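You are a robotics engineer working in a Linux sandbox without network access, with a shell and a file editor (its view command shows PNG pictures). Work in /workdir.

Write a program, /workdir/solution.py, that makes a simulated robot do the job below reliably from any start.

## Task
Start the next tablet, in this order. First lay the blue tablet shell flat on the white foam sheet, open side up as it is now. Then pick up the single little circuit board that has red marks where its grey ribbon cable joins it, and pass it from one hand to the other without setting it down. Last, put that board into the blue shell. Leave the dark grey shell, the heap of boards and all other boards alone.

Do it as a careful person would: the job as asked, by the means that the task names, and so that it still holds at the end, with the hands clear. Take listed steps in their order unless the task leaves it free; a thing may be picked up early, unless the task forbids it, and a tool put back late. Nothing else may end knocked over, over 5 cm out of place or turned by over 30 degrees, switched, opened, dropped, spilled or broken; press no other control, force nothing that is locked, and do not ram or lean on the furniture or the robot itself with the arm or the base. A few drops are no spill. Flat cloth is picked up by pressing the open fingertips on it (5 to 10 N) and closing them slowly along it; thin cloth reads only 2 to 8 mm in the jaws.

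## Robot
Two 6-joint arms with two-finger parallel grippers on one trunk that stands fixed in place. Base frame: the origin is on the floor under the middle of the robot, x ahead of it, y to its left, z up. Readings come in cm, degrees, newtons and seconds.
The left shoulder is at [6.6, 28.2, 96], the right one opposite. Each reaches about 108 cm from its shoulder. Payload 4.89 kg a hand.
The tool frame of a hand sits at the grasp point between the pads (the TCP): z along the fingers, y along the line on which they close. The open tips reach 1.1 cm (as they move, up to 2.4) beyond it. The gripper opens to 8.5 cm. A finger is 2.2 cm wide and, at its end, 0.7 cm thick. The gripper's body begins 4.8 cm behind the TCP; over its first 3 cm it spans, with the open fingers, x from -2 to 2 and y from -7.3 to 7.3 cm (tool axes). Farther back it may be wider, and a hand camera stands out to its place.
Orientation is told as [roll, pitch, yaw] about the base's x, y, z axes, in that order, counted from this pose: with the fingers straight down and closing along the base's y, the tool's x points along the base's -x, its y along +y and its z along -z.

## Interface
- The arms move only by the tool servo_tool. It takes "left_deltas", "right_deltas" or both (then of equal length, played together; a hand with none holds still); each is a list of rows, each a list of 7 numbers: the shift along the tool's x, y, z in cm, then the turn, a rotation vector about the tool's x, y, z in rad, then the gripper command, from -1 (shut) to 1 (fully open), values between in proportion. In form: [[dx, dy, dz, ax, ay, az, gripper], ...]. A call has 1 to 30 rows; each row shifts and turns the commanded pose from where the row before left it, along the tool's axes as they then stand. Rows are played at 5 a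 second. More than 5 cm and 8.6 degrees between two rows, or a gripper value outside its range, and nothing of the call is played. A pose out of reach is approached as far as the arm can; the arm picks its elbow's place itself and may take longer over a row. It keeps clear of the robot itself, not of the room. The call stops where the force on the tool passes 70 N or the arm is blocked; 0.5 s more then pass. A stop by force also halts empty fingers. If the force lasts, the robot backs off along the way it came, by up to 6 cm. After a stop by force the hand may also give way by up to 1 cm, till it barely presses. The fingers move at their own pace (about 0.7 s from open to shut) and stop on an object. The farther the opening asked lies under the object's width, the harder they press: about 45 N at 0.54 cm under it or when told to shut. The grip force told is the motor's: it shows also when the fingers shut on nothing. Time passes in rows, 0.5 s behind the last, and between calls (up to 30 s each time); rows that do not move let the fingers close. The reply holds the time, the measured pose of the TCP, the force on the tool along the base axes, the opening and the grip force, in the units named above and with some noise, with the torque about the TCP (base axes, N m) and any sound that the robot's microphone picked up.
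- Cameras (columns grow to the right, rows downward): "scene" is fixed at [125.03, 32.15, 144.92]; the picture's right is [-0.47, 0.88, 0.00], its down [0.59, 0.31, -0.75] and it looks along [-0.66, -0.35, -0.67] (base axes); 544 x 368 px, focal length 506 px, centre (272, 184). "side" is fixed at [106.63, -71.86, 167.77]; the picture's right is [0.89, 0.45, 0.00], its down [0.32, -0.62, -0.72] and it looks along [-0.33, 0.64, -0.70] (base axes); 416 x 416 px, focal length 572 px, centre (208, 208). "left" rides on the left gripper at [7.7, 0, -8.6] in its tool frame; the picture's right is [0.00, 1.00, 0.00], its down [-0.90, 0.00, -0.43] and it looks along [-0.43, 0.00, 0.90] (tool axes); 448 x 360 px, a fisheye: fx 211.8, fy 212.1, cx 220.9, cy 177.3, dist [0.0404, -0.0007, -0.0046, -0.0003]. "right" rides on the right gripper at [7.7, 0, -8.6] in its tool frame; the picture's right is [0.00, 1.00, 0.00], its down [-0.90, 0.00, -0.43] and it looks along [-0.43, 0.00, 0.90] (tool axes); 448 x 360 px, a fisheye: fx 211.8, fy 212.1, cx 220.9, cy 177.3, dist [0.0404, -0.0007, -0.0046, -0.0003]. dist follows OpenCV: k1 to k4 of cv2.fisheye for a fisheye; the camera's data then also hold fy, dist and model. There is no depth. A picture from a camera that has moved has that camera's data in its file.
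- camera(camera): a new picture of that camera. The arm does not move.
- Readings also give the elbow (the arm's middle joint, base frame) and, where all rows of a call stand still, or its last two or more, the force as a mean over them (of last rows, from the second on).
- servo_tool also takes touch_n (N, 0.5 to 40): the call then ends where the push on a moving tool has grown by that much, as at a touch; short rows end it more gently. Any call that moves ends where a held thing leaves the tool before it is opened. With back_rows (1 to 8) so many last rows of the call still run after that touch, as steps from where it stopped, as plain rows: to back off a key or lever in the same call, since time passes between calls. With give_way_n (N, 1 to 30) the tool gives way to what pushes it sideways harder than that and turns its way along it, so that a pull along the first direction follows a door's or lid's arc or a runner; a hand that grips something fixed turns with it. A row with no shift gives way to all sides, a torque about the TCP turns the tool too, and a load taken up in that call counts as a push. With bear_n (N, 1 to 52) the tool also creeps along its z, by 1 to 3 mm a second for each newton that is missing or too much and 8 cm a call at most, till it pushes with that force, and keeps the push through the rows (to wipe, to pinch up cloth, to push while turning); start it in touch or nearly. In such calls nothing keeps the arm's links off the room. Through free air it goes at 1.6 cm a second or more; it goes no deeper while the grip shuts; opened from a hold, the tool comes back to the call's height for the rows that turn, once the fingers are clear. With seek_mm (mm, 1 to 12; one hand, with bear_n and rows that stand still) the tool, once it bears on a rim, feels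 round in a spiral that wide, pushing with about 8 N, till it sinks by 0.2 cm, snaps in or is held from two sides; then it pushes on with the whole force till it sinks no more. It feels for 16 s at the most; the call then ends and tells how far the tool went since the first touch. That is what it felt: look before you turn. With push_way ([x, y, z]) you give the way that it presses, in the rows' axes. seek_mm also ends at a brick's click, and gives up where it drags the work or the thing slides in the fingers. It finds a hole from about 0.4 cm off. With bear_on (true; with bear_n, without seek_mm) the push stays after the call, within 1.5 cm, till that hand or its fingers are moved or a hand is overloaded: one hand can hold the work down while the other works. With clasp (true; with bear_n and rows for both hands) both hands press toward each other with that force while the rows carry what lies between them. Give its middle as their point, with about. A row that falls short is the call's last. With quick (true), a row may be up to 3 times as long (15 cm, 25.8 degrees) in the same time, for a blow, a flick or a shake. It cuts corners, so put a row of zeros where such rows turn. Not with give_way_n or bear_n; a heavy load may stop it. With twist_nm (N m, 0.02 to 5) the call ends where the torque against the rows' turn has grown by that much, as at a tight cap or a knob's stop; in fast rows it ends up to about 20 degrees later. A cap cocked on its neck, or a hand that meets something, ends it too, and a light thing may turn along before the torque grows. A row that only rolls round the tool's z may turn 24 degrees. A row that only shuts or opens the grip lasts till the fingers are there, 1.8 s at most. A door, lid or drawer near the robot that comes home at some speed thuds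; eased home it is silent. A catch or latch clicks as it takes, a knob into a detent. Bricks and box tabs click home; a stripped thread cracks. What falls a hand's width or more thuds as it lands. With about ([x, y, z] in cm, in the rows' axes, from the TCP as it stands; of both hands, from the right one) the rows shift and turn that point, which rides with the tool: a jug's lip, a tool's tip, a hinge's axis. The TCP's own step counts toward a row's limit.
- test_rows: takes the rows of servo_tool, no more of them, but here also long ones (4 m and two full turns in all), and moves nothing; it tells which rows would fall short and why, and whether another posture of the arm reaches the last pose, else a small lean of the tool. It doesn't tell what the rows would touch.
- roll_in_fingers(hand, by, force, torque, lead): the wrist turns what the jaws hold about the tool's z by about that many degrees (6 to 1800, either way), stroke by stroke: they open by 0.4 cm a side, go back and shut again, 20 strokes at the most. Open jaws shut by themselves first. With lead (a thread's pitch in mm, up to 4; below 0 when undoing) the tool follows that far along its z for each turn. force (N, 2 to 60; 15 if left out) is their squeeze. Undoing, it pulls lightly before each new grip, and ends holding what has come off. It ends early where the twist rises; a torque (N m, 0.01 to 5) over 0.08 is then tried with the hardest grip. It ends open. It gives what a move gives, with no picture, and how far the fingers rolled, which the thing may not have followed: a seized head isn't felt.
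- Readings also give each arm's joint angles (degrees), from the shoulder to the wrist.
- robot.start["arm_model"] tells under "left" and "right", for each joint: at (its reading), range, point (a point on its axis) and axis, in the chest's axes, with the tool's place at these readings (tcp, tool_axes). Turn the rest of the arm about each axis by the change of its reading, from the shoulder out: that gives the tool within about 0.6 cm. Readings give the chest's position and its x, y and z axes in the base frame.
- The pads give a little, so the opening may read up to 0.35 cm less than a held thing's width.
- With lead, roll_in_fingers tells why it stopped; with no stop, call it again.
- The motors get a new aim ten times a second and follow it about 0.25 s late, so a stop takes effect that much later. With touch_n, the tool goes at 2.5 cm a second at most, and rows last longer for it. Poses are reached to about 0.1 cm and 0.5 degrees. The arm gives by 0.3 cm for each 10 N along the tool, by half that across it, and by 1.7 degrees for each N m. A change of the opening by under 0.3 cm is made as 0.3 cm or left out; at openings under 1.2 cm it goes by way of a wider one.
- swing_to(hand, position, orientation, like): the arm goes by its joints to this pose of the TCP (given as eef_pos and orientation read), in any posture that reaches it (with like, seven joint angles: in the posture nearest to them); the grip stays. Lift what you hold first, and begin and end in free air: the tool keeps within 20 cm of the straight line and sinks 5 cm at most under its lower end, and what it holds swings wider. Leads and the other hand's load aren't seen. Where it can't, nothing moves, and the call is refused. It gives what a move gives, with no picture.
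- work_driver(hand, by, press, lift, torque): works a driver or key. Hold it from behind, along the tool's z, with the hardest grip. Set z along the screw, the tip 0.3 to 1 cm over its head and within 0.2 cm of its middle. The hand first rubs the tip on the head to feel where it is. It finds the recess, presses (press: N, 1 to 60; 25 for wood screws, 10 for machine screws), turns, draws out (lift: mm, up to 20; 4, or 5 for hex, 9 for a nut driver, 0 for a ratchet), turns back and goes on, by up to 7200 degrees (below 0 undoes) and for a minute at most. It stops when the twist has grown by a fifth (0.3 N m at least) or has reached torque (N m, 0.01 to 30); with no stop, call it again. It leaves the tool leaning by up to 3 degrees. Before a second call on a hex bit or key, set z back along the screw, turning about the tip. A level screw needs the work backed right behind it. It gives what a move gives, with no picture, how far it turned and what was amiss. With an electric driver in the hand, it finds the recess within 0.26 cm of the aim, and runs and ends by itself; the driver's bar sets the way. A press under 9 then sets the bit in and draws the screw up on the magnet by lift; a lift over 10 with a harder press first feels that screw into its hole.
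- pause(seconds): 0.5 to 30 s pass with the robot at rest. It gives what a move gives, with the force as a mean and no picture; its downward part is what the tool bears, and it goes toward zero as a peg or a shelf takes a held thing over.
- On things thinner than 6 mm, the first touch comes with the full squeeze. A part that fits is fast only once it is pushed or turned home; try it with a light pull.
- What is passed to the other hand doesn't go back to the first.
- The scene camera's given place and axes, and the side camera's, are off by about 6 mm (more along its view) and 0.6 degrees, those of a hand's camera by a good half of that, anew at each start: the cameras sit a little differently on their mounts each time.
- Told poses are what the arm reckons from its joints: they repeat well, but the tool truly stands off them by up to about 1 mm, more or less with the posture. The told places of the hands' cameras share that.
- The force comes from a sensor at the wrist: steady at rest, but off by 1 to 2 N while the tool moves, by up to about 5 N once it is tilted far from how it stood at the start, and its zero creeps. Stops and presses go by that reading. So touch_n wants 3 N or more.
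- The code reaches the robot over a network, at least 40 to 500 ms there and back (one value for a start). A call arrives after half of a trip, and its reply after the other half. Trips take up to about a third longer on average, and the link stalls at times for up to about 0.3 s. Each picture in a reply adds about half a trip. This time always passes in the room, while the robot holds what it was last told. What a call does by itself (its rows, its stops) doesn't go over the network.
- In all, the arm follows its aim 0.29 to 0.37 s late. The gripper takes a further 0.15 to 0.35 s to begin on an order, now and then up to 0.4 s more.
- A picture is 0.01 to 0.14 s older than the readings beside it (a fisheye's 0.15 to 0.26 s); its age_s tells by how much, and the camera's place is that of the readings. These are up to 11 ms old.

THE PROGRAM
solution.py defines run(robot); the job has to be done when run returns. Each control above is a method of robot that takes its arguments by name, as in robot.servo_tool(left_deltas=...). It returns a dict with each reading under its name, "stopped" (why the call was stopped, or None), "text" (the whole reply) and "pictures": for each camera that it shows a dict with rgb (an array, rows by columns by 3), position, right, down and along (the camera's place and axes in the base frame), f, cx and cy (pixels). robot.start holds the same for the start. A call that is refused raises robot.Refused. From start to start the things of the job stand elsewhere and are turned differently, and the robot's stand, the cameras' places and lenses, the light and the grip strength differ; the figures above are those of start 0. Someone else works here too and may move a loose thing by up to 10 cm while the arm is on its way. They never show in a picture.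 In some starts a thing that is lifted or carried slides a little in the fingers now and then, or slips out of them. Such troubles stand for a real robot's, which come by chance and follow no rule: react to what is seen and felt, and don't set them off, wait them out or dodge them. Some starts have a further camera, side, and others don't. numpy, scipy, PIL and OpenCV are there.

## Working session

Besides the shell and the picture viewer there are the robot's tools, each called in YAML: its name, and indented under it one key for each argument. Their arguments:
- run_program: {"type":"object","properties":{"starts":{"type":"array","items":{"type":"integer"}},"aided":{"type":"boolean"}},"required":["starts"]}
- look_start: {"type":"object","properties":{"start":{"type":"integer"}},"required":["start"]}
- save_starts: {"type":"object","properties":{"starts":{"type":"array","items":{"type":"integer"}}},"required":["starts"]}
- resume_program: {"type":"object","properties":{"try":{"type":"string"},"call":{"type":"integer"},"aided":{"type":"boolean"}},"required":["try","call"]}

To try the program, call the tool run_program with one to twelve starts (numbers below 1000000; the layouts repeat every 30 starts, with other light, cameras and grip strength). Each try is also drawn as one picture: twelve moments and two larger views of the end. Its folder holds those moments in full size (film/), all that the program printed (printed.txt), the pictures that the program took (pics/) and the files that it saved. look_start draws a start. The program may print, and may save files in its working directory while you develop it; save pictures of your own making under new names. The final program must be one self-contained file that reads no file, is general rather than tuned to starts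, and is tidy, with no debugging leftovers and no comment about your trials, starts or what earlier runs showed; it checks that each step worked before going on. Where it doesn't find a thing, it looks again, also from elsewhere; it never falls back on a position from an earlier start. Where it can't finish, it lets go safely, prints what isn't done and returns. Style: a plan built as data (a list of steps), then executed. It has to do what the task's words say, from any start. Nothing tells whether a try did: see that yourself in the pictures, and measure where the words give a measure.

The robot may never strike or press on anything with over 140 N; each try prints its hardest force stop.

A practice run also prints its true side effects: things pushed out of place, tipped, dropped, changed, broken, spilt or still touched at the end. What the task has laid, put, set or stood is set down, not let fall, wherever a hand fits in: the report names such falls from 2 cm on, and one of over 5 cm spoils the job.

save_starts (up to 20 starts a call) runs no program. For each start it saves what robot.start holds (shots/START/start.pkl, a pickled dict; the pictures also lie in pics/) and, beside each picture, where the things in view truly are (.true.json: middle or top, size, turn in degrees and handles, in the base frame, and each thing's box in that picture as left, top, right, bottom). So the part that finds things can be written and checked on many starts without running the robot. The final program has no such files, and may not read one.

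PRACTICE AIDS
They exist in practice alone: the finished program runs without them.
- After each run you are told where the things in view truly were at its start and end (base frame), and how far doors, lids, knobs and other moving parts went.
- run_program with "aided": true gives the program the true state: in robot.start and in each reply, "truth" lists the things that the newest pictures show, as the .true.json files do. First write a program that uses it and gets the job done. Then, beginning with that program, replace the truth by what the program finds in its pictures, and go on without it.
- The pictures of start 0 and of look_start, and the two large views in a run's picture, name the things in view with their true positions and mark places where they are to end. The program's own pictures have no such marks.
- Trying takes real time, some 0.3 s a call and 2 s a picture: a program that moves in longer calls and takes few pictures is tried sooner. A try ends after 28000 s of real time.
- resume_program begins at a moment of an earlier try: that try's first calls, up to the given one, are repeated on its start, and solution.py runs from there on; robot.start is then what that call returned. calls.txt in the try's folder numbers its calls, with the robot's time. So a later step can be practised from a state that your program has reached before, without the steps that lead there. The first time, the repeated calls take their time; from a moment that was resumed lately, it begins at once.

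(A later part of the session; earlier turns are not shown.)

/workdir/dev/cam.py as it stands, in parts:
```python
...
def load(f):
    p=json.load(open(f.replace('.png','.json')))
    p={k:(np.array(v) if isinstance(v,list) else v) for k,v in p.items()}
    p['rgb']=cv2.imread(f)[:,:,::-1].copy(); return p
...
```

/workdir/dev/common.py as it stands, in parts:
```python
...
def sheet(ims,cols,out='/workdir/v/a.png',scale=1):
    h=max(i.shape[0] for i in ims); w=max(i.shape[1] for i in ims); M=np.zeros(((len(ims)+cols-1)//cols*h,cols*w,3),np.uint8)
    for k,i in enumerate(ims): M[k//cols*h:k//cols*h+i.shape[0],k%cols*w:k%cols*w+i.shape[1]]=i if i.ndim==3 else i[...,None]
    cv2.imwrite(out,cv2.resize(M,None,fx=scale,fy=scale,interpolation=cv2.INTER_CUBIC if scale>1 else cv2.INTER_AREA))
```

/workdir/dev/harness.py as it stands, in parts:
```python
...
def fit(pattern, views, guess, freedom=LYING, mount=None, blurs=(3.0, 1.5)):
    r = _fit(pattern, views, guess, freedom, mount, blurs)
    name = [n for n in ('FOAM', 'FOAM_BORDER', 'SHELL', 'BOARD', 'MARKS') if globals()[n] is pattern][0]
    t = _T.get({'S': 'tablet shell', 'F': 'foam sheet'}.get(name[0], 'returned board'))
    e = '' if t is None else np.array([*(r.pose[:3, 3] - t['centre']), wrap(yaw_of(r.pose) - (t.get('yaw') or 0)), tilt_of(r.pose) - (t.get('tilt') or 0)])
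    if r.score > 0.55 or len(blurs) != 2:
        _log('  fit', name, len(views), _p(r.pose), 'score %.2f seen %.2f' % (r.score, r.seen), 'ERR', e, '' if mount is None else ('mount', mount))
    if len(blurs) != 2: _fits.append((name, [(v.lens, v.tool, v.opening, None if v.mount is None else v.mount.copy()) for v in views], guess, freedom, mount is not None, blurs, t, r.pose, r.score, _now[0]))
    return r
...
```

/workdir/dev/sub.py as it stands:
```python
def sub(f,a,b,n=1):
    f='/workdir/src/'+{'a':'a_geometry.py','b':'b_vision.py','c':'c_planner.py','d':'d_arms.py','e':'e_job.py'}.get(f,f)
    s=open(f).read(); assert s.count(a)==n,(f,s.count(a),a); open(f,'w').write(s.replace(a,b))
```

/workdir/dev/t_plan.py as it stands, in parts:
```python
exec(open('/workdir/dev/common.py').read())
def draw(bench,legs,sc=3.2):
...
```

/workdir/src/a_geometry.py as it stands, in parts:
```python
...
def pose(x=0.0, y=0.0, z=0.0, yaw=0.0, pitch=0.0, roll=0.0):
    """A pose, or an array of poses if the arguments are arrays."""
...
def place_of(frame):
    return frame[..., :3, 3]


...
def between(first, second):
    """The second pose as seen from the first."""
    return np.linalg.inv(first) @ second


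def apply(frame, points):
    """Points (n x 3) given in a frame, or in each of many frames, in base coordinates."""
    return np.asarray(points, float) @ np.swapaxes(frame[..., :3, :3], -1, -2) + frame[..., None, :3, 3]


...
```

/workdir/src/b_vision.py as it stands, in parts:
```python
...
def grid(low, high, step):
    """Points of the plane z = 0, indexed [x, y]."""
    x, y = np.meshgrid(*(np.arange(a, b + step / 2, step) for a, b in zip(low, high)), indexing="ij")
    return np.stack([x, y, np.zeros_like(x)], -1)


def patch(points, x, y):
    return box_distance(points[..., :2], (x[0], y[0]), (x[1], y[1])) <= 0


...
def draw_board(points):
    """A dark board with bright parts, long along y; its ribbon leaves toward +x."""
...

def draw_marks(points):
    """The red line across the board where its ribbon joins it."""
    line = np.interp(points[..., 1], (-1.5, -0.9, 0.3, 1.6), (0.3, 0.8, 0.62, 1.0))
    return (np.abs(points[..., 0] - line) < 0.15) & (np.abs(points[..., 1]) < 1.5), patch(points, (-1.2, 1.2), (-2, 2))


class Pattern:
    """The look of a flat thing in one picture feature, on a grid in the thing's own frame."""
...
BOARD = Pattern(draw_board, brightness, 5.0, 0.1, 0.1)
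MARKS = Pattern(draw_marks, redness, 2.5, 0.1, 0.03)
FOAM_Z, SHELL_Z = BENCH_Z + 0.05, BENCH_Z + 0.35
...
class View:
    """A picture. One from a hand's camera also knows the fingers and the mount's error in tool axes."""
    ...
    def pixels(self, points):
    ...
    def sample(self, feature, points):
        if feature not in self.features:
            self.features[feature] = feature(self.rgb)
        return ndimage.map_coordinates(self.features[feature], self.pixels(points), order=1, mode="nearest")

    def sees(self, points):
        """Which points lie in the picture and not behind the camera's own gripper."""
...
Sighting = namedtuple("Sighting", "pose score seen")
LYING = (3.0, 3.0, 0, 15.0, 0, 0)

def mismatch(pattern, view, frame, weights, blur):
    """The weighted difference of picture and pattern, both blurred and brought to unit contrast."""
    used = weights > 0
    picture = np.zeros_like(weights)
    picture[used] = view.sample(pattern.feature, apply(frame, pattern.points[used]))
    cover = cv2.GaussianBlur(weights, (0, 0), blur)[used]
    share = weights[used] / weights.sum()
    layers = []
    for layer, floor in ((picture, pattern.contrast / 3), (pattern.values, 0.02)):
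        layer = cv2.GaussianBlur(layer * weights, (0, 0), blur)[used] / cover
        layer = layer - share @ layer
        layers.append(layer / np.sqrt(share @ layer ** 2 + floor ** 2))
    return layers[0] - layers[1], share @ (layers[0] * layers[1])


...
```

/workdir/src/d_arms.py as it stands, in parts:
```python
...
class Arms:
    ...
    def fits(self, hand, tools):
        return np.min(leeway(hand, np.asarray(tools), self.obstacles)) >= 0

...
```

```bash
cd /workdir; cut -c1-260 runs/011_start0/log.txt
```

```text
   0.0 start shell([68.5, 9.0, 76.4], -163.0, 0, [76.0, 76.7]) foam([97.1, -8.3, 76.0], None, None, None) board([72.0, -11.0, 79.4], 90.0, 0, [79.2, 79.5]) shaker([69.0, 33.5, 77.5], -70.0, 0, [76.0, 79.0]) sponge([72.0, -11.0, 77.6], None, None, None) strap([
   0.0 ===  find the foam sheet
   1.5 #1 right 4  [49.99, -26.0, 106.01] [0.1, -0.1, 0.0] F [0.7, -0.7, 0.0] o 8.52  
   5.1 #2 left 14  [77.95, 22.01, 111.91] [0.2, 0.1, -89.9] F [-0.3, 0.4, -0.5] o 8.52  
   5.1 #3 cam left 
   8.8 #4 left 14  [50.05, 38.05, 106.12] [-0.1, 0.2, 0.0] F [0.0, 0.0, -0.3] o 8.52  
  12.3 #5 right 14  [78.0, -10.01, 111.96] [0.0, -0.1, 90.0] F [-0.7, -0.7, 0.2] o 8.52  
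  12.3 #6 cam right 
  16.0 #7 right 14  [50.02, -25.99, 106.0] [0.0, 0.1, -0.1] F [-0.1, -0.1, 0.1] o 8.52  
  16.0 #8 cam scene 
  16.0 #9 cam side 
  16.0   fit FOAM 4 [96.49 -7.73 76.05  0.24  0.    0.  ] score 0.88 seen 1.00 ERR [-0.61  0.57  0.05  0.24  0.  ] 
  16.0 ===  find the board with the red marks
  16.0   fit BOARD 1 [ 72.02 -10.88  79.5   90.19   0.     0.  ] score 0.83 seen 1.00 ERR [0.02 0.12 0.1  0.19 0.  ] 
  16.0   fit BOARD 1 [ 71.61 -13.84  76.5   89.9    0.     0.  ] score 0.79 seen 1.00 ERR [-0.39 -2.84 -2.9  -0.1   0.  ] 
  16.0   fit BOARD 1 [ 71.23 -11.02  79.5   89.55   0.     0.  ] score 0.91 seen 1.00 ERR [-0.77 -0.02  0.1  -0.45  0.  ] 
  16.0   fit BOARD 1 [ 70.75 -10.56  76.5   89.46   0.     0.  ] score 0.89 seen 1.00 ERR [-1.25  0.44 -2.9  -0.54  0.  ] 
  16.0   fit BOARD 1 [ 71.18 -10.02  79.5   88.88   0.     0.  ] score 0.89 seen 1.00 ERR [-0.82  0.98  0.1  -1.12  0.  ] 
  16.0   fit BOARD 1 [ 68.7  -11.97  76.5   88.79   0.     0.  ] score 0.88 seen 1.00 ERR [-3.3  -0.97 -2.9  -1.21  0.  ] 
  16.0   fit BOARD 1 [71.5  -9.96 79.5  89.27  0.    0.  ] score 0.93 seen 1.00 ERR [-0.5   1.04  0.1  -0.73  0.  ] 
  16.0   fit BOARD 1 [70.32 -7.87 76.5  89.34  0.    0.  ] score 0.92 seen 1.00 ERR [-1.68  3.13 -2.9  -0.66  0.  ] 
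  24.0 #10 right 12  [75.43, -7.95, 89.56] [-0.3, -0.2, 26.0] F [-0.8, -0.5, 1.5] o 8.52  
  24.0 #11 cam right 
  24.0   fit BOARD 1 [ 71.7  -10.5   79.5   89.78   0.     0.  ] score 0.96 seen 1.00 ERR [-0.3   0.5   0.1  -0.22  0.  ] 
  24.0   fit BOARD 1 [ 72.28 -10.43  76.5   90.27   0.     0.  ] score 0.81 seen 1.00 ERR [ 0.28  0.57 -2.9   0.27  0.  ] 
  24.0   fit MARKS 1 [ 71.68 -10.48  79.5   89.78   0.     0.  ] score 0.90 seen 1.00 ERR [-0.32  0.52  0.1  -0.22  0.  ] 
  27.9 #12 right 13  [69.65, -3.15, 87.95] [-0.1, -0.2, 105.6] F [0.5, -1.2, 0.3] o 8.52  
  27.9 #13 cam right 
  31.6 #14 right 14  [70.53, -11.09, 85.35] [-0.1, 0.2, 25.7] F [-0.7, -0.8, 0.5] o 8.52  
  31.6 #15 cam right 
  33.0 #16 right 2  [70.5, -11.09, 86.96] [-0.1, 0.2, 25.8] F [-0.8, -0.5, -0.4] o 8.52  
  36.3 #17 right 13  [76.22, -16.73, 87.84] [-0.2, -0.1, -54.5] F [-0.4, 0.4, 0.1] o 8.52  
  36.3 #18 cam right 
  36.3   fit BOARD 4 [ 71.84 -11.    79.5   90.01   0.     0.  ] score 0.93 seen 1.00 ERR [-0.16  0.    0.1   0.01  0.  ] ('mount', array([ 0.08, -0.52,  0.1 ]))
  39.7 #19 right 11  [49.94, -26.12, 105.97] [0.2, 0.0, 0.0] F [0.5, -0.2, 0.2] o 8.52  
  44.0 #20 left 17  [77.67, -5.9, 87.94] [-0.1, 0.2, 41.3] F [-0.3, 0.7, 0.0] o 8.52  
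  44.0 #21 cam left 
  47.7 #22 left 14  [70.83, -10.18, 85.34] [-0.1, -0.2, -38.9] F [-0.2, 0.0, 0.5] o 8.52  
  47.7 #23 cam left 
  49.0 #24 left 2  [70.83, -10.18, 87.0] [-0.1, -0.2, -38.8] F [0.5, 0.3, -0.7] o 8.52  
  52.3 #25 left 13  [68.08, -17.74, 87.83] [0.0, 0.4, -118.7] F [-0.2, 0.6, -0.4] o 8.52  
  52.3 #26 cam left 
  52.3   fit BOARD 3 [ 71.92 -11.12  79.5   90.31   0.     0.  ] score 0.92 seen 1.00 ERR [-0.08 -0.12  0.1   0.31  0.  ] ('mount', array([-0.21, -0.04,  0.12]))
  52.3 ===  find the blue shell
  52.3   fit SHELL 11 [  68.34    9.05   76.35 -162.87    0.      0.  ] score 0.84 seen 1.00 ERR [-0.16  0.05 -0.05  0.13  0.  ] 
  58.9 #27 left 19  [50.29, 38.01, 105.98] [0.2, 0.1, -0.4] F [0.1, -0.5, -0.2] o 8.52  
  62.7 #28 right 15  [72.34, 12.47, 95.69] [0.1, -0.1, 39.3] F [-0.9, 0.7, 0.4] o 8.52  
  62.7 #29 cam right 
  62.7   fit SHELL 1 [  68.41    8.98   76.35 -162.84    0.      0.  ] score 0.91 seen 1.00 ERR [-0.09 -0.02 -0.05  0.16  0.  ] 
  65.7 #30 right 10  [92.38, -4.19, 94.34] [-13.6, -6.0, 86.3] F [0.5, 0.7, 0.4] o 8.52  
  65.7 #31 cam right 
  65.7   fit FOAM_BORDER 1 [96.75 -8.29 76.05 -0.04  0.    0.  ] score 0.92 seen 1.00 ERR [-0.35  0.01  0.05 -0.04  0.  ] 
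  65.7 ===  lay the shell on the foam
  65.7   LEG right spot 4 lean 0 [  68.41    8.98 -162.84] [ 96.75  -8.29 -90.04] edge 59.5 clut 3.2
  72.9 #32 right 15  [64.79, 20.16, 85.5] [0.1, -0.2, 17.6] F [-0.8, 0.1, 0.5] o 2.0  
  72.9 #33 cam right 
  72.9   fit SHELL 1 [  68.41    8.83   76.35 -161.81    0.      0.  ] score 0.91 seen 0.93 ERR [-0.09 -0.17 -0.05  1.19  0.  ] 
  76.3 #34 right 12 {'touch_n': 8} [64.84, 19.93, 80.49] [0.0, 0.2, 18.0] F [-0.8, -0.1, 0.2] o 2.0  
  76.3 #35 cam right 
  76.3   fit SHELL 1 [  68.45    8.99   76.35 -161.35    0.      0.  ] score 0.89 seen 0.78 ERR [-0.05 -0.01 -0.05  1.65  0.  ] 
  78.1 #36 right 4 {'touch_n': 8} [64.69, 20.07, 79.1] [0.0, 0.1, 18.5] F [-0.7, -0.6, 0.9] o 2.0  
  80.1 #37 right 9 {'touch_n': 4} [64.66, 20.09, 78.54] [0.0, 0.1, 18.5] F [-1.0, -0.3, 1.9] o 2.0 stopped in row 7 (right hand): the force on the to 
  82.0 #38 right 4  [64.65, 20.09, 78.55] [0.0, 0.1, 18.5] F [-1.6, -1.0, 1.0] o 0.2  shell([68.8, 9.1, 76.4], -162.0, 0, [76.0, 76.8])
  86.3 #39 right 17  [56.98, 17.49, 79.06] [-0.1, -0.1, 76.9] F [-0.6, -0.2, -0.3] o 0.2  shell([68.5, 15.2, 76.6], -103.0, 1, [76.0, 77.3])
  87.8 #40 right 4  [56.93, 17.49, 82.02] [0.1, -0.1, 77.4] F [-0.5, -0.4, -0.9] o 0.2  shell([68.4, 15.3, 79.2], -103.0, 3, [78.1, 80.2])
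  87.8 #41 cam right 
  87.8   fit SHELL 1 [  68.27   15.44   78.89 -102.33    1.11   -0.86] score 0.94 seen 0.69 ERR [-0.13  0.14 -0.31  0.67 -1.6 ] 
  94.9 #42 right 30  [77.41, 7.91, 82.87] [-0.9, 1.1, 90.2] F [-1.0, -0.2, -0.6] o 0.2  shell([89.1, 8.3, 80.1], -90.0, 3, [79.0, 81.2])
 100.8 #43 right 26  [85.19, -8.67, 82.89] [-0.8, 1.1, 89.7] F [-0.9, 0.1, -0.8] o 0.2  shell([96.9, -8.4, 80.0], -90.0, 3, [78.8, 81.2])
 100.8 #44 cam right 
 100.8   fit SHELL 1 [ 96.53  -8.55  80.17 -89.76  -1.39  -2.98] score 0.93 seen 0.70 ERR [-0.37 -0.15  0.17  0.24  0.28] 
 103.3 #45 right 7  [85.26, -8.46, 79.99] [-3.9, 0.0, 89.3] F [0.0, -0.1, 0.0] o 0.2  shell([97.1, -8.2, 77.8], -91.0, 0, [77.3, 78.2])
 106.2 #46 right 21 {'touch_n': 4} [85.31, -8.44, 78.72] [-3.8, -0.2, 89.3] F [-0.3, -0.4, 0.9] o 0.2 stopped in row 11 (right hand): the force on the t shell([97.2, -8.2, 76.6], -91.0, 0, [76.2, 76.9])
 107.3 #47 right 2  [85.28, -8.45, 78.8] [-3.8, -0.1, 89.3] F [-0.3, -0.6, -0.3] o 0.2  shell([97.1, -8.2, 76.6], -91.0, 0, [76.2, 77.0])
 109.2 #48 right 4  [85.28, -8.45, 78.81] [-3.8, -0.1, 89.3] F [-0.3, -0.5, 0.1] o 2.0  shell([97.1, -8.2, 76.5], -91.0, 0, [76.2, 76.9])
 110.8 #49 right 4  [85.27, -8.46, 81.82] [-3.8, -0.1, 89.3] F [-0.4, -0.2, -0.7] o 2.0  
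 112.3 #50 right 4  [85.26, -8.47, 87.0] [-3.8, -0.1, 89.3] F [-0.1, -0.7, -0.7] o 2.0  
 114.1 #51 right 5  [92.66, -4.65, 94.34] [-13.5, -6.6, 86.1] F [0.3, -0.3, -0.5] o 8.52  
 114.1 #52 cam right 
 114.1   fit FOAM_BORDER 1 [96.76 -8.27 76.05 -0.11  0.    0.  ] score 0.93 seen 1.00 ERR [-0.34  0.03  0.05 -0.11  0.  ] 
 114.1   fit SHELL 1 [ 97.06  -8.21  76.63 -90.63   0.     0.  ] score 0.91 seen 1.00 ERR [-0.04 -0.01  0.13  0.37  0.  ] 
 114.1 ===  pick up the board
 118.2 #53 right 15  [73.86, -10.99, 87.07] [0.4, 0.1, 180.0] F [-1.0, -0.6, -0.5] o 6.0  
 118.2 #54 cam right 
 118.2   fit BOARD 1 [ 71.87 -10.95  79.5   88.7    0.     0.  ] score 0.91 seen 1.00 ERR [-0.13  0.05  0.1  -1.3   0.  ] 
 120.9 #55 right 9 {'touch_n': 8} [73.84, -11.01, 83.07] [-0.1, -0.2, 178.9] F [-1.1, -1.1, 0.0] o 4.0  
 120.9 #56 cam right 
 120.9   fit BOARD 1 [ 71.79 -10.94  79.5   90.32   0.     0.  ] score 0.89 seen 0.83 ERR [-0.21  0.06  0.1   0.32  0.  ] 
 122.7 #57 right 4 {'touch_n': 8} [73.76, -10.91, 81.99] [-0.3, 0.2, -180.0] F [-0.9, -0.2, 0.4] o 4.0  
 124.2 #58 right 4  [73.73, -10.94, 81.23] [0.4, 0.1, -179.5] F [-1.0, 0.6, 3.1] o 4.04  board([72.0, -11.1, 79.3], 90.0, 1, [79.1, 79.5])
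 126.7 #59 right 4  [73.73, -10.96, 81.27] [0.4, 0.3, -179.4] F [-0.8, 0.7, 2.7] o 2.52  board([72.1, -11.1, 79.3], 91.0, 2, [79.1, 79.6]) sponge([72.1, -11.0, 77.7], None, None, None)
 129.5 #60 right 10  [73.52, -11.99, 82.71] [-21.8, 0.3, 170.5] F [-1.0, 0.8, -0.5] o 2.52  board([72.0, -11.1, 80.9], 81.0, 22, [80.2, 81.6]) sponge([72.0, -11.0, 77.6], None, None, None)
 129.5 #61 cam right 
 129.5   fit BOARD 1 [ 71.58 -10.83  80.75  80.6  -22.42   5.5 ] score 0.79 seen 0.70 ERR [-0.42  0.27 -0.15 -0.4   1.05] 
 129.5 ===  pass the board to the other hand
 134.7 #62 right 21  [91.08, -11.8, 82.65] [-21.7, -11.0, 108.6] F [-0.9, 0.5, 0.4] o 2.52  board([91.1, -9.8, 81.2], 15.0, 26, [80.1, 82.3])
 135.8 #63 right 2  [91.05, -11.72, 81.98] [-21.6, -11.6, 109.1] F [-0.1, 0.0, 1.1] o 2.52  board([91.1, -9.7, 80.5], 15.0, 26, [79.4, 81.6])
 135.8 #64 cam right 
 135.8   fit BOARD 1 [ 90.87  -8.9   80.16  12.28 -20.29  20.78] score 0.81 seen 0.69 ERR [-0.23  0.8  -0.34 -2.72  2.73] 
 140.8 #65 left 20  [85.88, -0.25, 91.18] [-28.5, 43.5, 81.5] F [-1.8, 1.0, -1.2] o 4.44  board([91.1, -9.7, 80.5], 15.0, 26, [79.4, 81.7])
 143.3 #66 left 9  [88.44, -4.48, 84.15] [-28.5, 43.4, 82.0] F [-2.0, 0.8, -1.0] o 4.44  
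 143.3 #67 cam right 
 143.3 #68 cam left board([91.1, -9.7, 80.5], 15.0, 26, [79.4, 81.6])
 143.3   fit BOARD 2 [ 90.88  -8.48  79.89  13.83 -18.17  22.84] score 0.32 seen 0.95 ERR [-0.22  1.22 -0.61 -1.17  2.88] 
 146.6 #69 left 10 {'touch_n': 8} [89.8, -6.82, 81.97] [-28.5, 43.4, 82.0] F [-1.8, 0.9, -0.8] o 4.44  board([91.1, -9.7, 80.5], 15.0, 26, [79.4, 81.7])
 148.7 #70 left 4  [89.82, -6.81, 82.0] [-28.7, 43.6, 81.9] F [-1.4, 0.6, -0.6] o 2.52  board([91.1, -9.7, 80.5], 15.0, 26, [79.4, 81.6])
 150.6 #71 right 4  [91.04, -11.71, 81.98] [-21.6, -11.6, 109.2] F [-0.3, 0.1, 0.7] o 3.96  board([91.0, -9.7, 80.5], 15.0, 26, [79.4, 81.6])
 153.8 #72 right 12  [90.42, -14.3, 91.11] [-21.6, -11.6, 109.2] F [-1.1, 1.1, 0.0] o 3.96  board([91.0, -9.7, 80.5], 15.0, 26, [79.3, 81.6])
 157.9 #73 right 17  [49.87, -25.84, 105.85] [0.0, -0.2, -0.2] F [-0.9, 0.0, 0.4] o 8.48  board([91.1, -9.7, 80.5], 15.0, 26, [79.3, 81.6])
 157.9 ===  put the board into the shell
 157.9 #74 cam left board([91.0, -9.7, 80.5], 15.0, 26, [79.3, 81.6])
 157.9   fit BOARD 1 [ 90.68  -8.41  80.69  12.38 -20.59  14.72] score 0.10 seen 0.77 ERR [-0.32  1.29  0.19 -2.62 -0.88] 
 159.5 #75 left 3  [90.15, -6.86, 82.12] [-30.3, 44.9, 74.9] F [-1.4, 0.8, -1.0] o 2.52  board([91.1, -9.9, 80.7], 10.0, 26, [79.6, 81.8])
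 162.1 #76 left 9  [90.52, -6.89, 80.03] [-0.4, 49.8, 104.2] F [-2.2, 0.8, -1.2] o 2.52  shell([97.2, -8.2, 76.5], -91.0, 0, [76.2, 76.9]) board([91.3, -9.9, 78.6], 17.0, 13, [77.9, 79.3])
 165.2 #77 left 22 {'touch_n': 4} [90.53, -6.87, 78.7] [-0.4, 49.8, 104.2] F [-1.6, 0.7, 0.0] o 2.52 stopped in row 13 (left hand): the force on the to board([91.4, -9.9, 77.2], 17.0, 13, [76.5, 77.9])
 166.3 #78 left 2  [90.53, -6.87, 78.83] [-0.4, 49.8, 104.1] F [-2.0, 0.9, -1.3] o 2.52  board([91.3, -9.9, 77.3], 17.0, 13, [76.6, 78.0])
 168.3 #79 left 4  [90.53, -6.87, 78.84] [-0.4, 49.8, 104.1] F [-1.7, 1.2, -1.1] o 4.0  board([91.2, -9.7, 76.5], 18.0, 0, [76.3, 76.6])
 169.8 #80 left 4  [90.53, -6.85, 81.78] [-0.4, 49.8, 104.1] F [-1.6, 0.7, -1.5] o 4.0  
 169.8 ===  check the result and clear the hands
 171.3 #81 left 4  [90.56, -6.85, 86.98] [-0.4, 49.8, 104.1] F [-1.3, 0.4, -1.1] o 4.0  
 176.5 #82 left 22  [49.88, 37.83, 106.01] [-0.2, -0.1, 0.0] F [-0.4, -0.1, -0.2] o 8.52  
 180.4 #83 right 16  [92.6, -4.63, 94.27] [-13.5, -6.3, 86.2] F [0.1, 0.0, -0.6] o 8.48  
 180.4 #84 cam right 
 180.4   fit FOAM_BORDER 1 [96.78 -8.27 76.05 -0.1   0.    0.  ] score 0.93 seen 1.00 ERR [-0.32  0.03  0.05 -0.1   0.  ] 
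 180.4   fit SHELL 1 [ 97.14  -8.2   76.63 -90.58   0.     0.  ] score 0.87 seen 1.00 ERR [-0.06  0.    0.13  0.42  0.  ] 
 180.4   fit BOARD 1 [91.01 -9.77 76.68 18.05  0.    0.  ] score 0.94 seen 1.00 ERR [-0.19 -0.07  0.18  0.05  0.  ] 
 184.8 #85 right 16  [50.01, -25.92, 105.99] [-0.1, 0.0, -0.3] F [-0.7, -0.3, -0.7] o 8.48  
```

View /workdir/runs/011_start0/film.png

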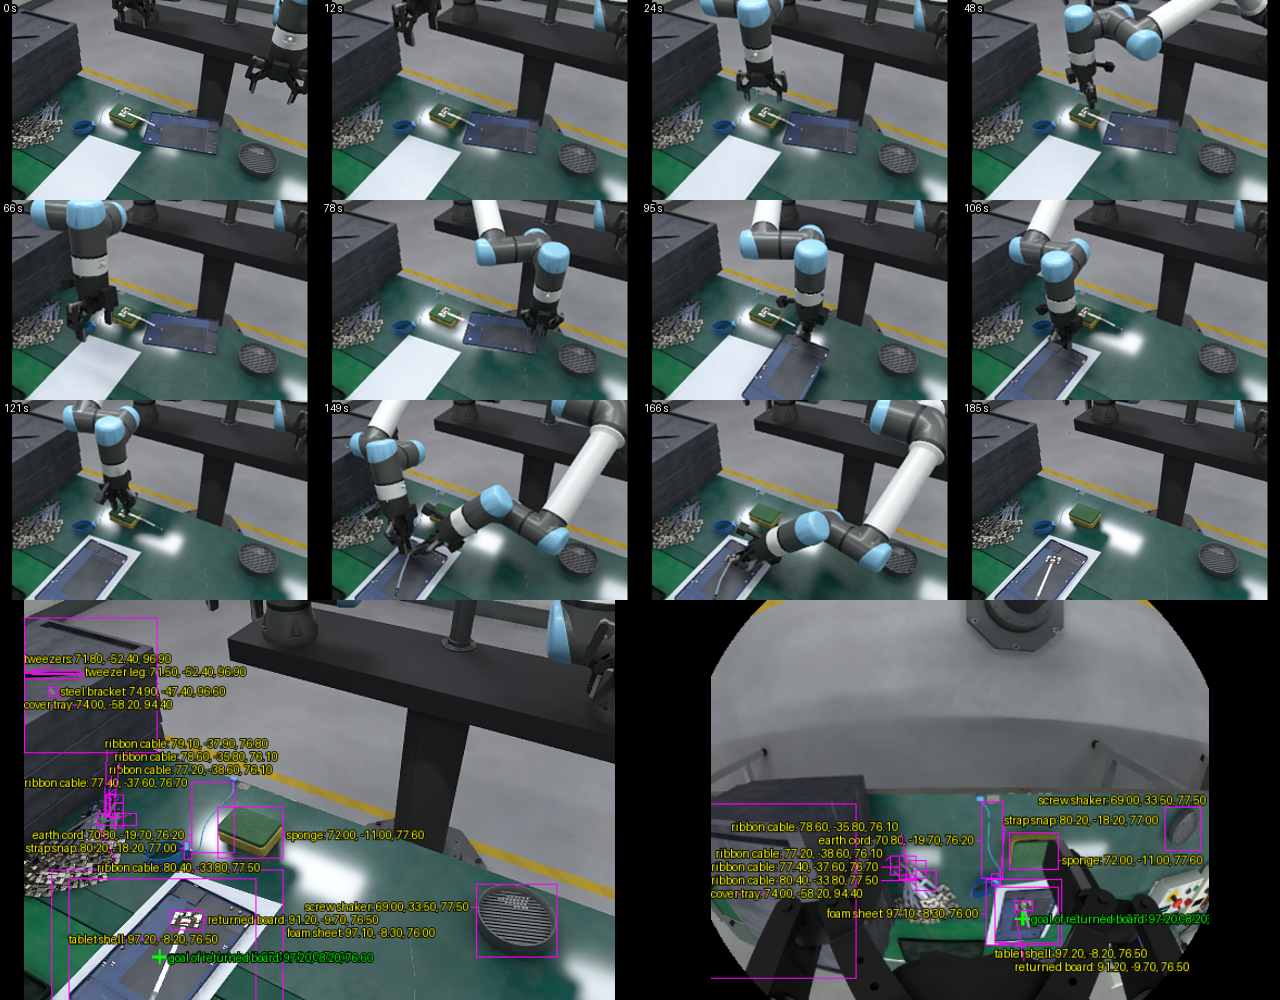

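```bash
cd /workdir; cat >> dev/common.py <<'EOF'
def load_fits(run):
    out=[]
    for name,vs,guess,freedom,cal,blurs,t,res,score,now in pickle.load(open(f'/workdir/runs/{run}/fits.pkl','rb')):
        out.append(dict(name=name,views=[View(*v) for v in vs],guess=guess,freedom=freedom,cal=cal,blurs=blurs,t=t,res=res,score=score,now=now))
    return out
def rect(v,F,half=3.2,step=0.025):
    P=grid((-half,-half),(half,half),step); X=apply(F,P.reshape(-1,3)); rc=v.pixels(X).astype(np.float32)
    im=cv2.remap(v.rgb.astype(np.uint8),rc[1].reshape(P.shape[:2]),rc[0].reshape(P.shape[:2]),cv2.INTER_CUBIC)[:,:,::-1].copy()
    m=v.sees(X).reshape(P.shape[:2]); im[~m,2]=np.clip(im[~m,2].astype(int)+50,0,255)
    if half<6:
        val=(draw_board(P)[0]>.7).astype(np.uint8); cs,_=cv2.findContours(val,cv2.RETR_LIST,cv2.CHAIN_APPROX_NONE); cv2.drawContours(im,cs,-1,(0,255,0),1)
    return im
EOF
python3 - <<'EOF'
exec(open('/workdir/dev/common.py').read())
F=[f for f in load_fits('011_start0') if f['name']=='BOARD']
ims=[]
for f in F:
    t=f['t']; print(f['now'],len(f['views']),t)
    if f['now']<125 or f['now']>175: P=pose(*t['centre'][:2],t['centre'][2]+.1,t['yaw'])
    elif f['now']<130: P=pose(72,-11.1,80.9,81,-21.8,1)@pose(z=.1)
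    else: P=pose(91.1,-9.7,80.5,15,-21.8,15)@pose(z=.1)
    for v in f['views']: ims.append(rect(v,P)); cv2.putText(ims[-1],'%.0f'%f['now'],(3,15),0,.5,(0,255,255))
sheet(ims,6,scale=1.2)
EOF
```

```text
36.3 4 {'name': 'returned board', 'centre': [72.0, -11.0, 79.4], 'size': [2.6, 4.4, 0.3], 'yaw': 90.0, 'tilt': 0, 'foot_top_z': [79.2, 79.5]}
52.3 3 {'name': 'returned board', 'centre': [72.0, -11.0, 79.4], 'size': [2.6, 4.4, 0.3], 'yaw': 90.0, 'tilt': 0, 'foot_top_z': [79.2, 79.5]}
118.2 1 {'name': 'returned board', 'centre': [72.0, -11.0, 79.4], 'size': [2.6, 4.4, 0.3], 'yaw': 90.0, 'tilt': 0, 'foot_top_z': [79.2, 79.5]}
120.9 1 {'name': 'returned board', 'centre': [72.0, -11.0, 79.4], 'size': [2.6, 4.4, 0.3], 'yaw': 90.0, 'tilt': 0, 'foot_top_z': [79.2, 79.5]}
129.5 1 {'name': 'returned board', 'centre': [72.0, -11.1, 80.9], 'size': [2.6, 4.4, 0.3], 'yaw': 81.0, 'tilt': 22, 'foot_top_z': [80.2, 81.6]}
135.8 1 {'name': 'returned board', 'centre': [91.1, -9.7, 80.5], 'size': [2.6, 4.4, 0.3], 'yaw': 15.0, 'tilt': 26, 'foot_top_z': [79.4, 81.6]}
143.3 2 {'name': 'returned board', 'centre': [91.1, -9.7, 80.5], 'size': [2.6, 4.4, 0.3], 'yaw': 15.0, 'tilt': 26, 'foot_top_z': [79.4, 81.6]}
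157.9 1 {'name': 'returned board', 'centre': [91.0, -9.7, 80.5], 'size': [2.6, 4.4, 0.3], 'yaw': 15.0, 'tilt': 26, 'foot_top_z': [79.3, 81.6]}
180.4 1 {'name': 'returned board', 'centre': [91.2, -9.7, 76.5], 'size': [2.6, 4.4, 0.3], 'yaw': 18.0, 'tilt': 0, 'foot_top_z': [76.3, 76.6]}
```

View /workdir/v/a.png

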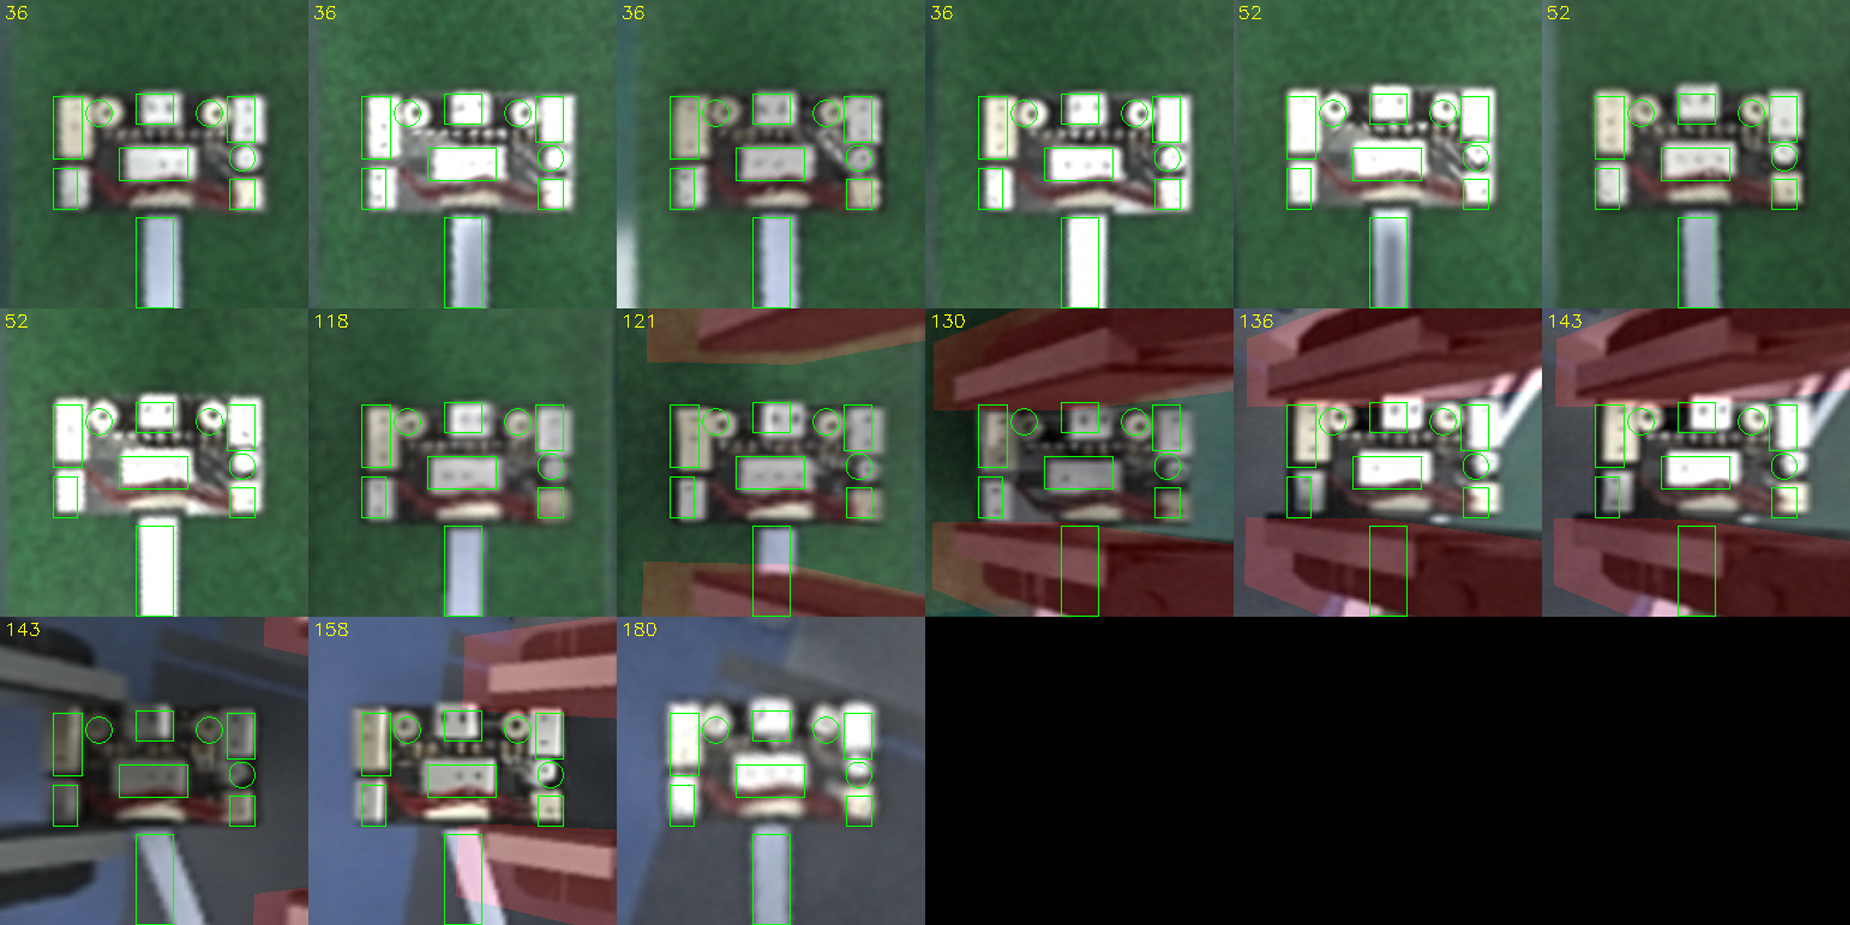

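```bash
cd /workdir; python3 - <<'EOF'
exec(open('/workdir/dev/sub.py').read())
sub('b','''    """The weighted difference of picture and pattern, both blurred and brought to unit contrast."""
    used = weights > 0
    picture = np.zeros_like(weights)
    picture[used] = view.sample(pattern.feature, apply(frame, pattern.points[used]))
    cover = cv2.GaussianBlur(weights, (0, 0), blur)[used]
    share = weights[used] / weights.sum()
    layers = []
    for layer, floor in ((picture, pattern.contrast / 3), (pattern.values, 0.02)):
        layer = cv2.GaussianBlur(layer * weights, (0, 0), blur)[used] / cover
        layer = layer - share @ layer
        layers.append(layer / np.sqrt(share @ layer ** 2 + floor ** 2))
''','''    """The difference of picture and pattern, both blurred, freed of shading and brought to unit contrast."""
    def smooth(layer, width):
        return cv2.GaussianBlur(layer * weights, (0, 0), width)[used] / cv2.GaussianBlur(weights, (0, 0), width)[used]

    used = weights > 0
    picture = np.zeros_like(weights)
    picture[used] = view.sample(pattern.feature, apply(frame, pattern.points[used]))
    share = weights[used] / weights.sum()
    layers = []
    for layer, floor in ((picture, pattern.contrast / 5), (pattern.values, 0.02)):
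        layer = smooth(layer, blur) - smooth(layer, WASH[0] * blur + WASH[1])
        layers.append(layer / np.sqrt(share @ layer ** 2 + floor ** 2))
''')
sub('b','LYING = (3.0','WASH = [2, 4]\nLYING = (3.0')
sub('b','''def draw_marks(points):''','''def draw_board_face(points):
    """The board alone, for when anything may lie behind it."""
    return draw_board(points)[0], patch(points, (-1.3, 1.3), (-2.2, 2.2))


def draw_marks(points):''')
sub('b','''MARKS = Pattern''','''BOARD_FACE = Pattern(draw_board_face, brightness, 2.5, 0.1, 0.1)
MARKS = Pattern''')
EOF
sed -i "s/'BOARD', 'MARKS')/'BOARD', 'BOARD_FACE', 'MARKS')/" dev/harness.py
cat > dev/t_hand.py <<'EOF'
exec(open('/workdir/dev/common.py').read())
F=[f for f in load_fits('011_start0') if f['name']=='BOARD']
rng=np.random.default_rng(0)
for off in (60,15):
  for w in ([2,4],[1,3],[1,20]):
    WASH[:]=w; BOARD_FACE.feature=BOARD.feature=lambda rgb,o=off:np.log(rgb.mean(-1)+o)
    print('off',off,'wash',w)
    for f in F[2:]:
        t=f['t']
        if f['now']<125 or f['now']>175: P=pose(*t['centre'][:2],t['centre'][2]+.1,t['yaw']); fr=LYING; pat=BOARD; sg=(.4,.4,0,4,0,0)
        else: P=(pose(72,-11.1,80.9,81,-21.8,1) if f['now']<130 else pose(91.1,-9.7,80.5,15,-21.8,15))@pose(z=.1); fr=(.15,.5,.3,2,2,8); pat=BOARD_FACE; sg=(.05,.3,.2,1,1,5)
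        E=[];S=[]
        for k in range(6):
            r=fit(pat,f['views'],P@pose(*(rng.normal(size=6)*sg)),fr,None,(3.,2.,1.2)); d=between(P,r.pose); E.append([*place_of(d),*Rotation.from_matrix(d[:3,:3]).as_euler('xyz',degrees=True)]); S.append(r.score)
        print('  ',f['now'],np.mean(E,0),np.std(E,0),np.round([min(S),max(S)],2))
EOF
python3 dev/t_hand.py
```

```text
off 60 wash [2, 4]
   118.2 [-0.12  0.12  0.    0.    0.   -0.95] [0.42 0.02 0.   0.   0.   0.19] [0.39 0.93]
   120.9 [ 0.07  0.2   0.    0.    0.   -0.01] [0.   0.   0.   0.   0.   0.01] [0.92 0.92]
   129.5 [ 0.11  0.49 -0.38  4.29 -1.44 -0.6 ] [0.   0.06 0.07 0.49 0.47 0.16] [0.86 0.86]
   135.8 [-0.1   0.49 -0.33  2.38  1.31 -0.21] [0.   0.06 0.08 0.54 0.33 0.16] [0.9 0.9]
   143.3 [-0.07  0.1   0.15 -0.27 -0.23 -0.74] [0.   0.   0.   0.02 0.13 0.03] [0.83 0.83]
   157.9 [-0.09  0.19  0.12 -0.4  -0.75  0.26] [0.03 0.53 0.19 4.79 0.4  0.22] [-0.13  0.87]
   180.4 [-0.12  0.24  0.    0.    0.   -3.72] [0.16 0.53 0.   0.   0.   8.24] [0.23 0.95]
off 60 wash [1, 3]
   118.2 [ 0.27  0.11  0.    0.    0.   -1.01] [0.48 0.   0.   0.   0.   0.69] [0.29 0.92]
   120.9 [0.07 0.19 0.   0.   0.   0.02] [0.   0.   0.   0.   0.   0.01] [0.91 0.91]
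   129.5 [ 0.1   0.53 -0.44  4.46 -1.03 -0.37] [0.   0.02 0.03 0.18 0.35 0.08] [0.85 0.85]
   135.8 [-0.1   0.48 -0.32  2.1   0.78 -0.05] [0.   0.03 0.04 0.28 0.29 0.12] [0.9 0.9]
   143.3 [-0.08  0.2   0.03  0.54 -0.12 -0.53] [0.01 0.22 0.28 1.7  0.23 0.05] [0.45 0.81]
   157.9 [-0.1   0.04  0.17  2.79 -0.84  0.19] [0.01 0.09 0.12 0.71 0.52 0.18] [0.84 0.86]
   180.4 [-0.19  0.01  0.    0.    0.    0.01] [0. 0. 0. 0. 0. 0.] [0.93 0.93]
off 60 wash [1, 20]
   118.2 [ 0.05  0.11  0.    0.    0.   -0.92] [0.   0.   0.   0.   0.   0.18] [0.92 0.92]
   120.9 [0.06 0.2  0.   0.   0.   0.1 ] [0.   0.   0.   0.   0.   0.04] [0.9 0.9]
   129.5 [ 0.12  0.42 -0.31  4.17 -1.39 -0.04] [0.   0.03 0.03 0.34 0.67 0.19] [0.84 0.85]
   135.8 [-0.11  0.46 -0.29  2.03  1.09 -0.68] [0.   0.04 0.05 0.29 0.47 0.12] [0.87 0.87]
   143.3 [-0.08  0.09  0.16 -0.54 -0.12 -1.11] [0.   0.   0.   0.01 0.17 0.06] [0.81 0.81]
   157.9 [-0.09 -0.    0.13  1.73  0.36  0.21] [0.01 0.11 0.17 1.09 0.28 0.27] [0.86 0.88]
   180.4 [-0.19  0.    0.    0.    0.    0.02] [0.   0.   0.   0.   0.   0.01] [0.95 0.95]
off 15 wash [2, 4]
   118.2 [ 0.06  0.11  0.    0.    0.   -0.89] [0.   0.   0.   0.   0.   0.03] [0.93 0.93]
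   120.9 [0.07 0.2  0.   0.   0.   0.01] [0.   0.   0.   0.   0.   0.01] [0.92 0.92]
   129.5 [ 0.11  0.47 -0.36  4.08 -1.2  -0.46] [0.   0.05 0.06 0.43 0.32 0.07] [0.85 0.85]
   135.8 [-0.1   0.51 -0.36  2.63  1.04 -0.35] [0.   0.04 0.05 0.3  0.22 0.07] [0.88 0.88]
   143.3 [-0.07  0.09  0.16 -0.32 -0.19 -0.7 ] [0.   0.   0.   0.03 0.15 0.09] [0.82 0.82]
   157.9 [-0.1  -0.08  0.01  1.34 -0.24  0.26] [0.01 0.09 0.14 0.97 0.43 0.16] [0.85 0.87]
   180.4 [-0.08  0.14  0.    0.    0.   -2.79] [0.25 0.31 0.   0.   0.   6.19] [-0.27  0.94]
off 15 wash [1, 3]
   118.2 [ 0.06  0.11  0.    0.    0.   -0.71] [0.   0.   0.   0.   0.   0.01] [0.92 0.92]
   120.9 [-0.08  0.1   0.    0.    0.   -2.95] [0.51 0.85 0.   0.   0.   7.98] [-0.08  0.9 ]
   129.5 [ 0.1   0.51 -0.41  4.34 -0.56 -0.22] [0.   0.07 0.08 0.56 0.5  0.14] [0.84 0.84]
   135.8 [-0.1   0.5  -0.35  2.31  0.7   0.02] [0.   0.07 0.09 0.6  0.25 0.08] [0.88 0.89]
   143.3 [-0.07  0.1   0.15 -0.29 -0.42 -0.51] [0.   0.   0.   0.02 0.11 0.03] [0.8 0.8]
   157.9 [-0.1  -0.04  0.06  1.93 -0.49  0.1 ] [0.01 0.13 0.2  1.21 0.54 0.2 ] [0.84 0.86]
   180.4 [-0.19  0.01  0.    0.    0.    0.02] [0.   0.   0.   0.   0.   0.01] [0.93 0.93]
off 15 wash [1, 20]
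   118.2 [ 0.05  0.11  0.    0.    0.   -0.99] [0.   0.   0.   0.   0.   0.13] [0.92 0.92]
   120.9 [0.06 0.2  0.   0.   0.   0.13] [0.   0.   0.   0.   0.   0.19] [0.9 0.9]
   129.5 [ 0.12  0.45 -0.34  4.48 -0.97  0.2 ] [0.   0.08 0.09 0.84 0.52 0.33] [0.83 0.83]
   135.8 [-0.12  0.65 -0.54  3.9   1.49 -0.69] [0.01 0.15 0.19 1.36 0.24 0.11] [0.85 0.86]
   143.3 [-0.08  0.09  0.16 -0.56 -0.01 -1.11] [0.   0.   0.   0.01 0.17 0.04] [0.81 0.81]
   157.9 [-0.09 -0.13 -0.07  0.18  0.28  0.09] [0.01 0.15 0.23 1.54 0.36 0.34] [0.86 0.88]
   180.4 [-0.19  0.    0.    0.    0.    0.03] [0.   0.   0.   0.   0.   0.01] [0.94 0.94]
```

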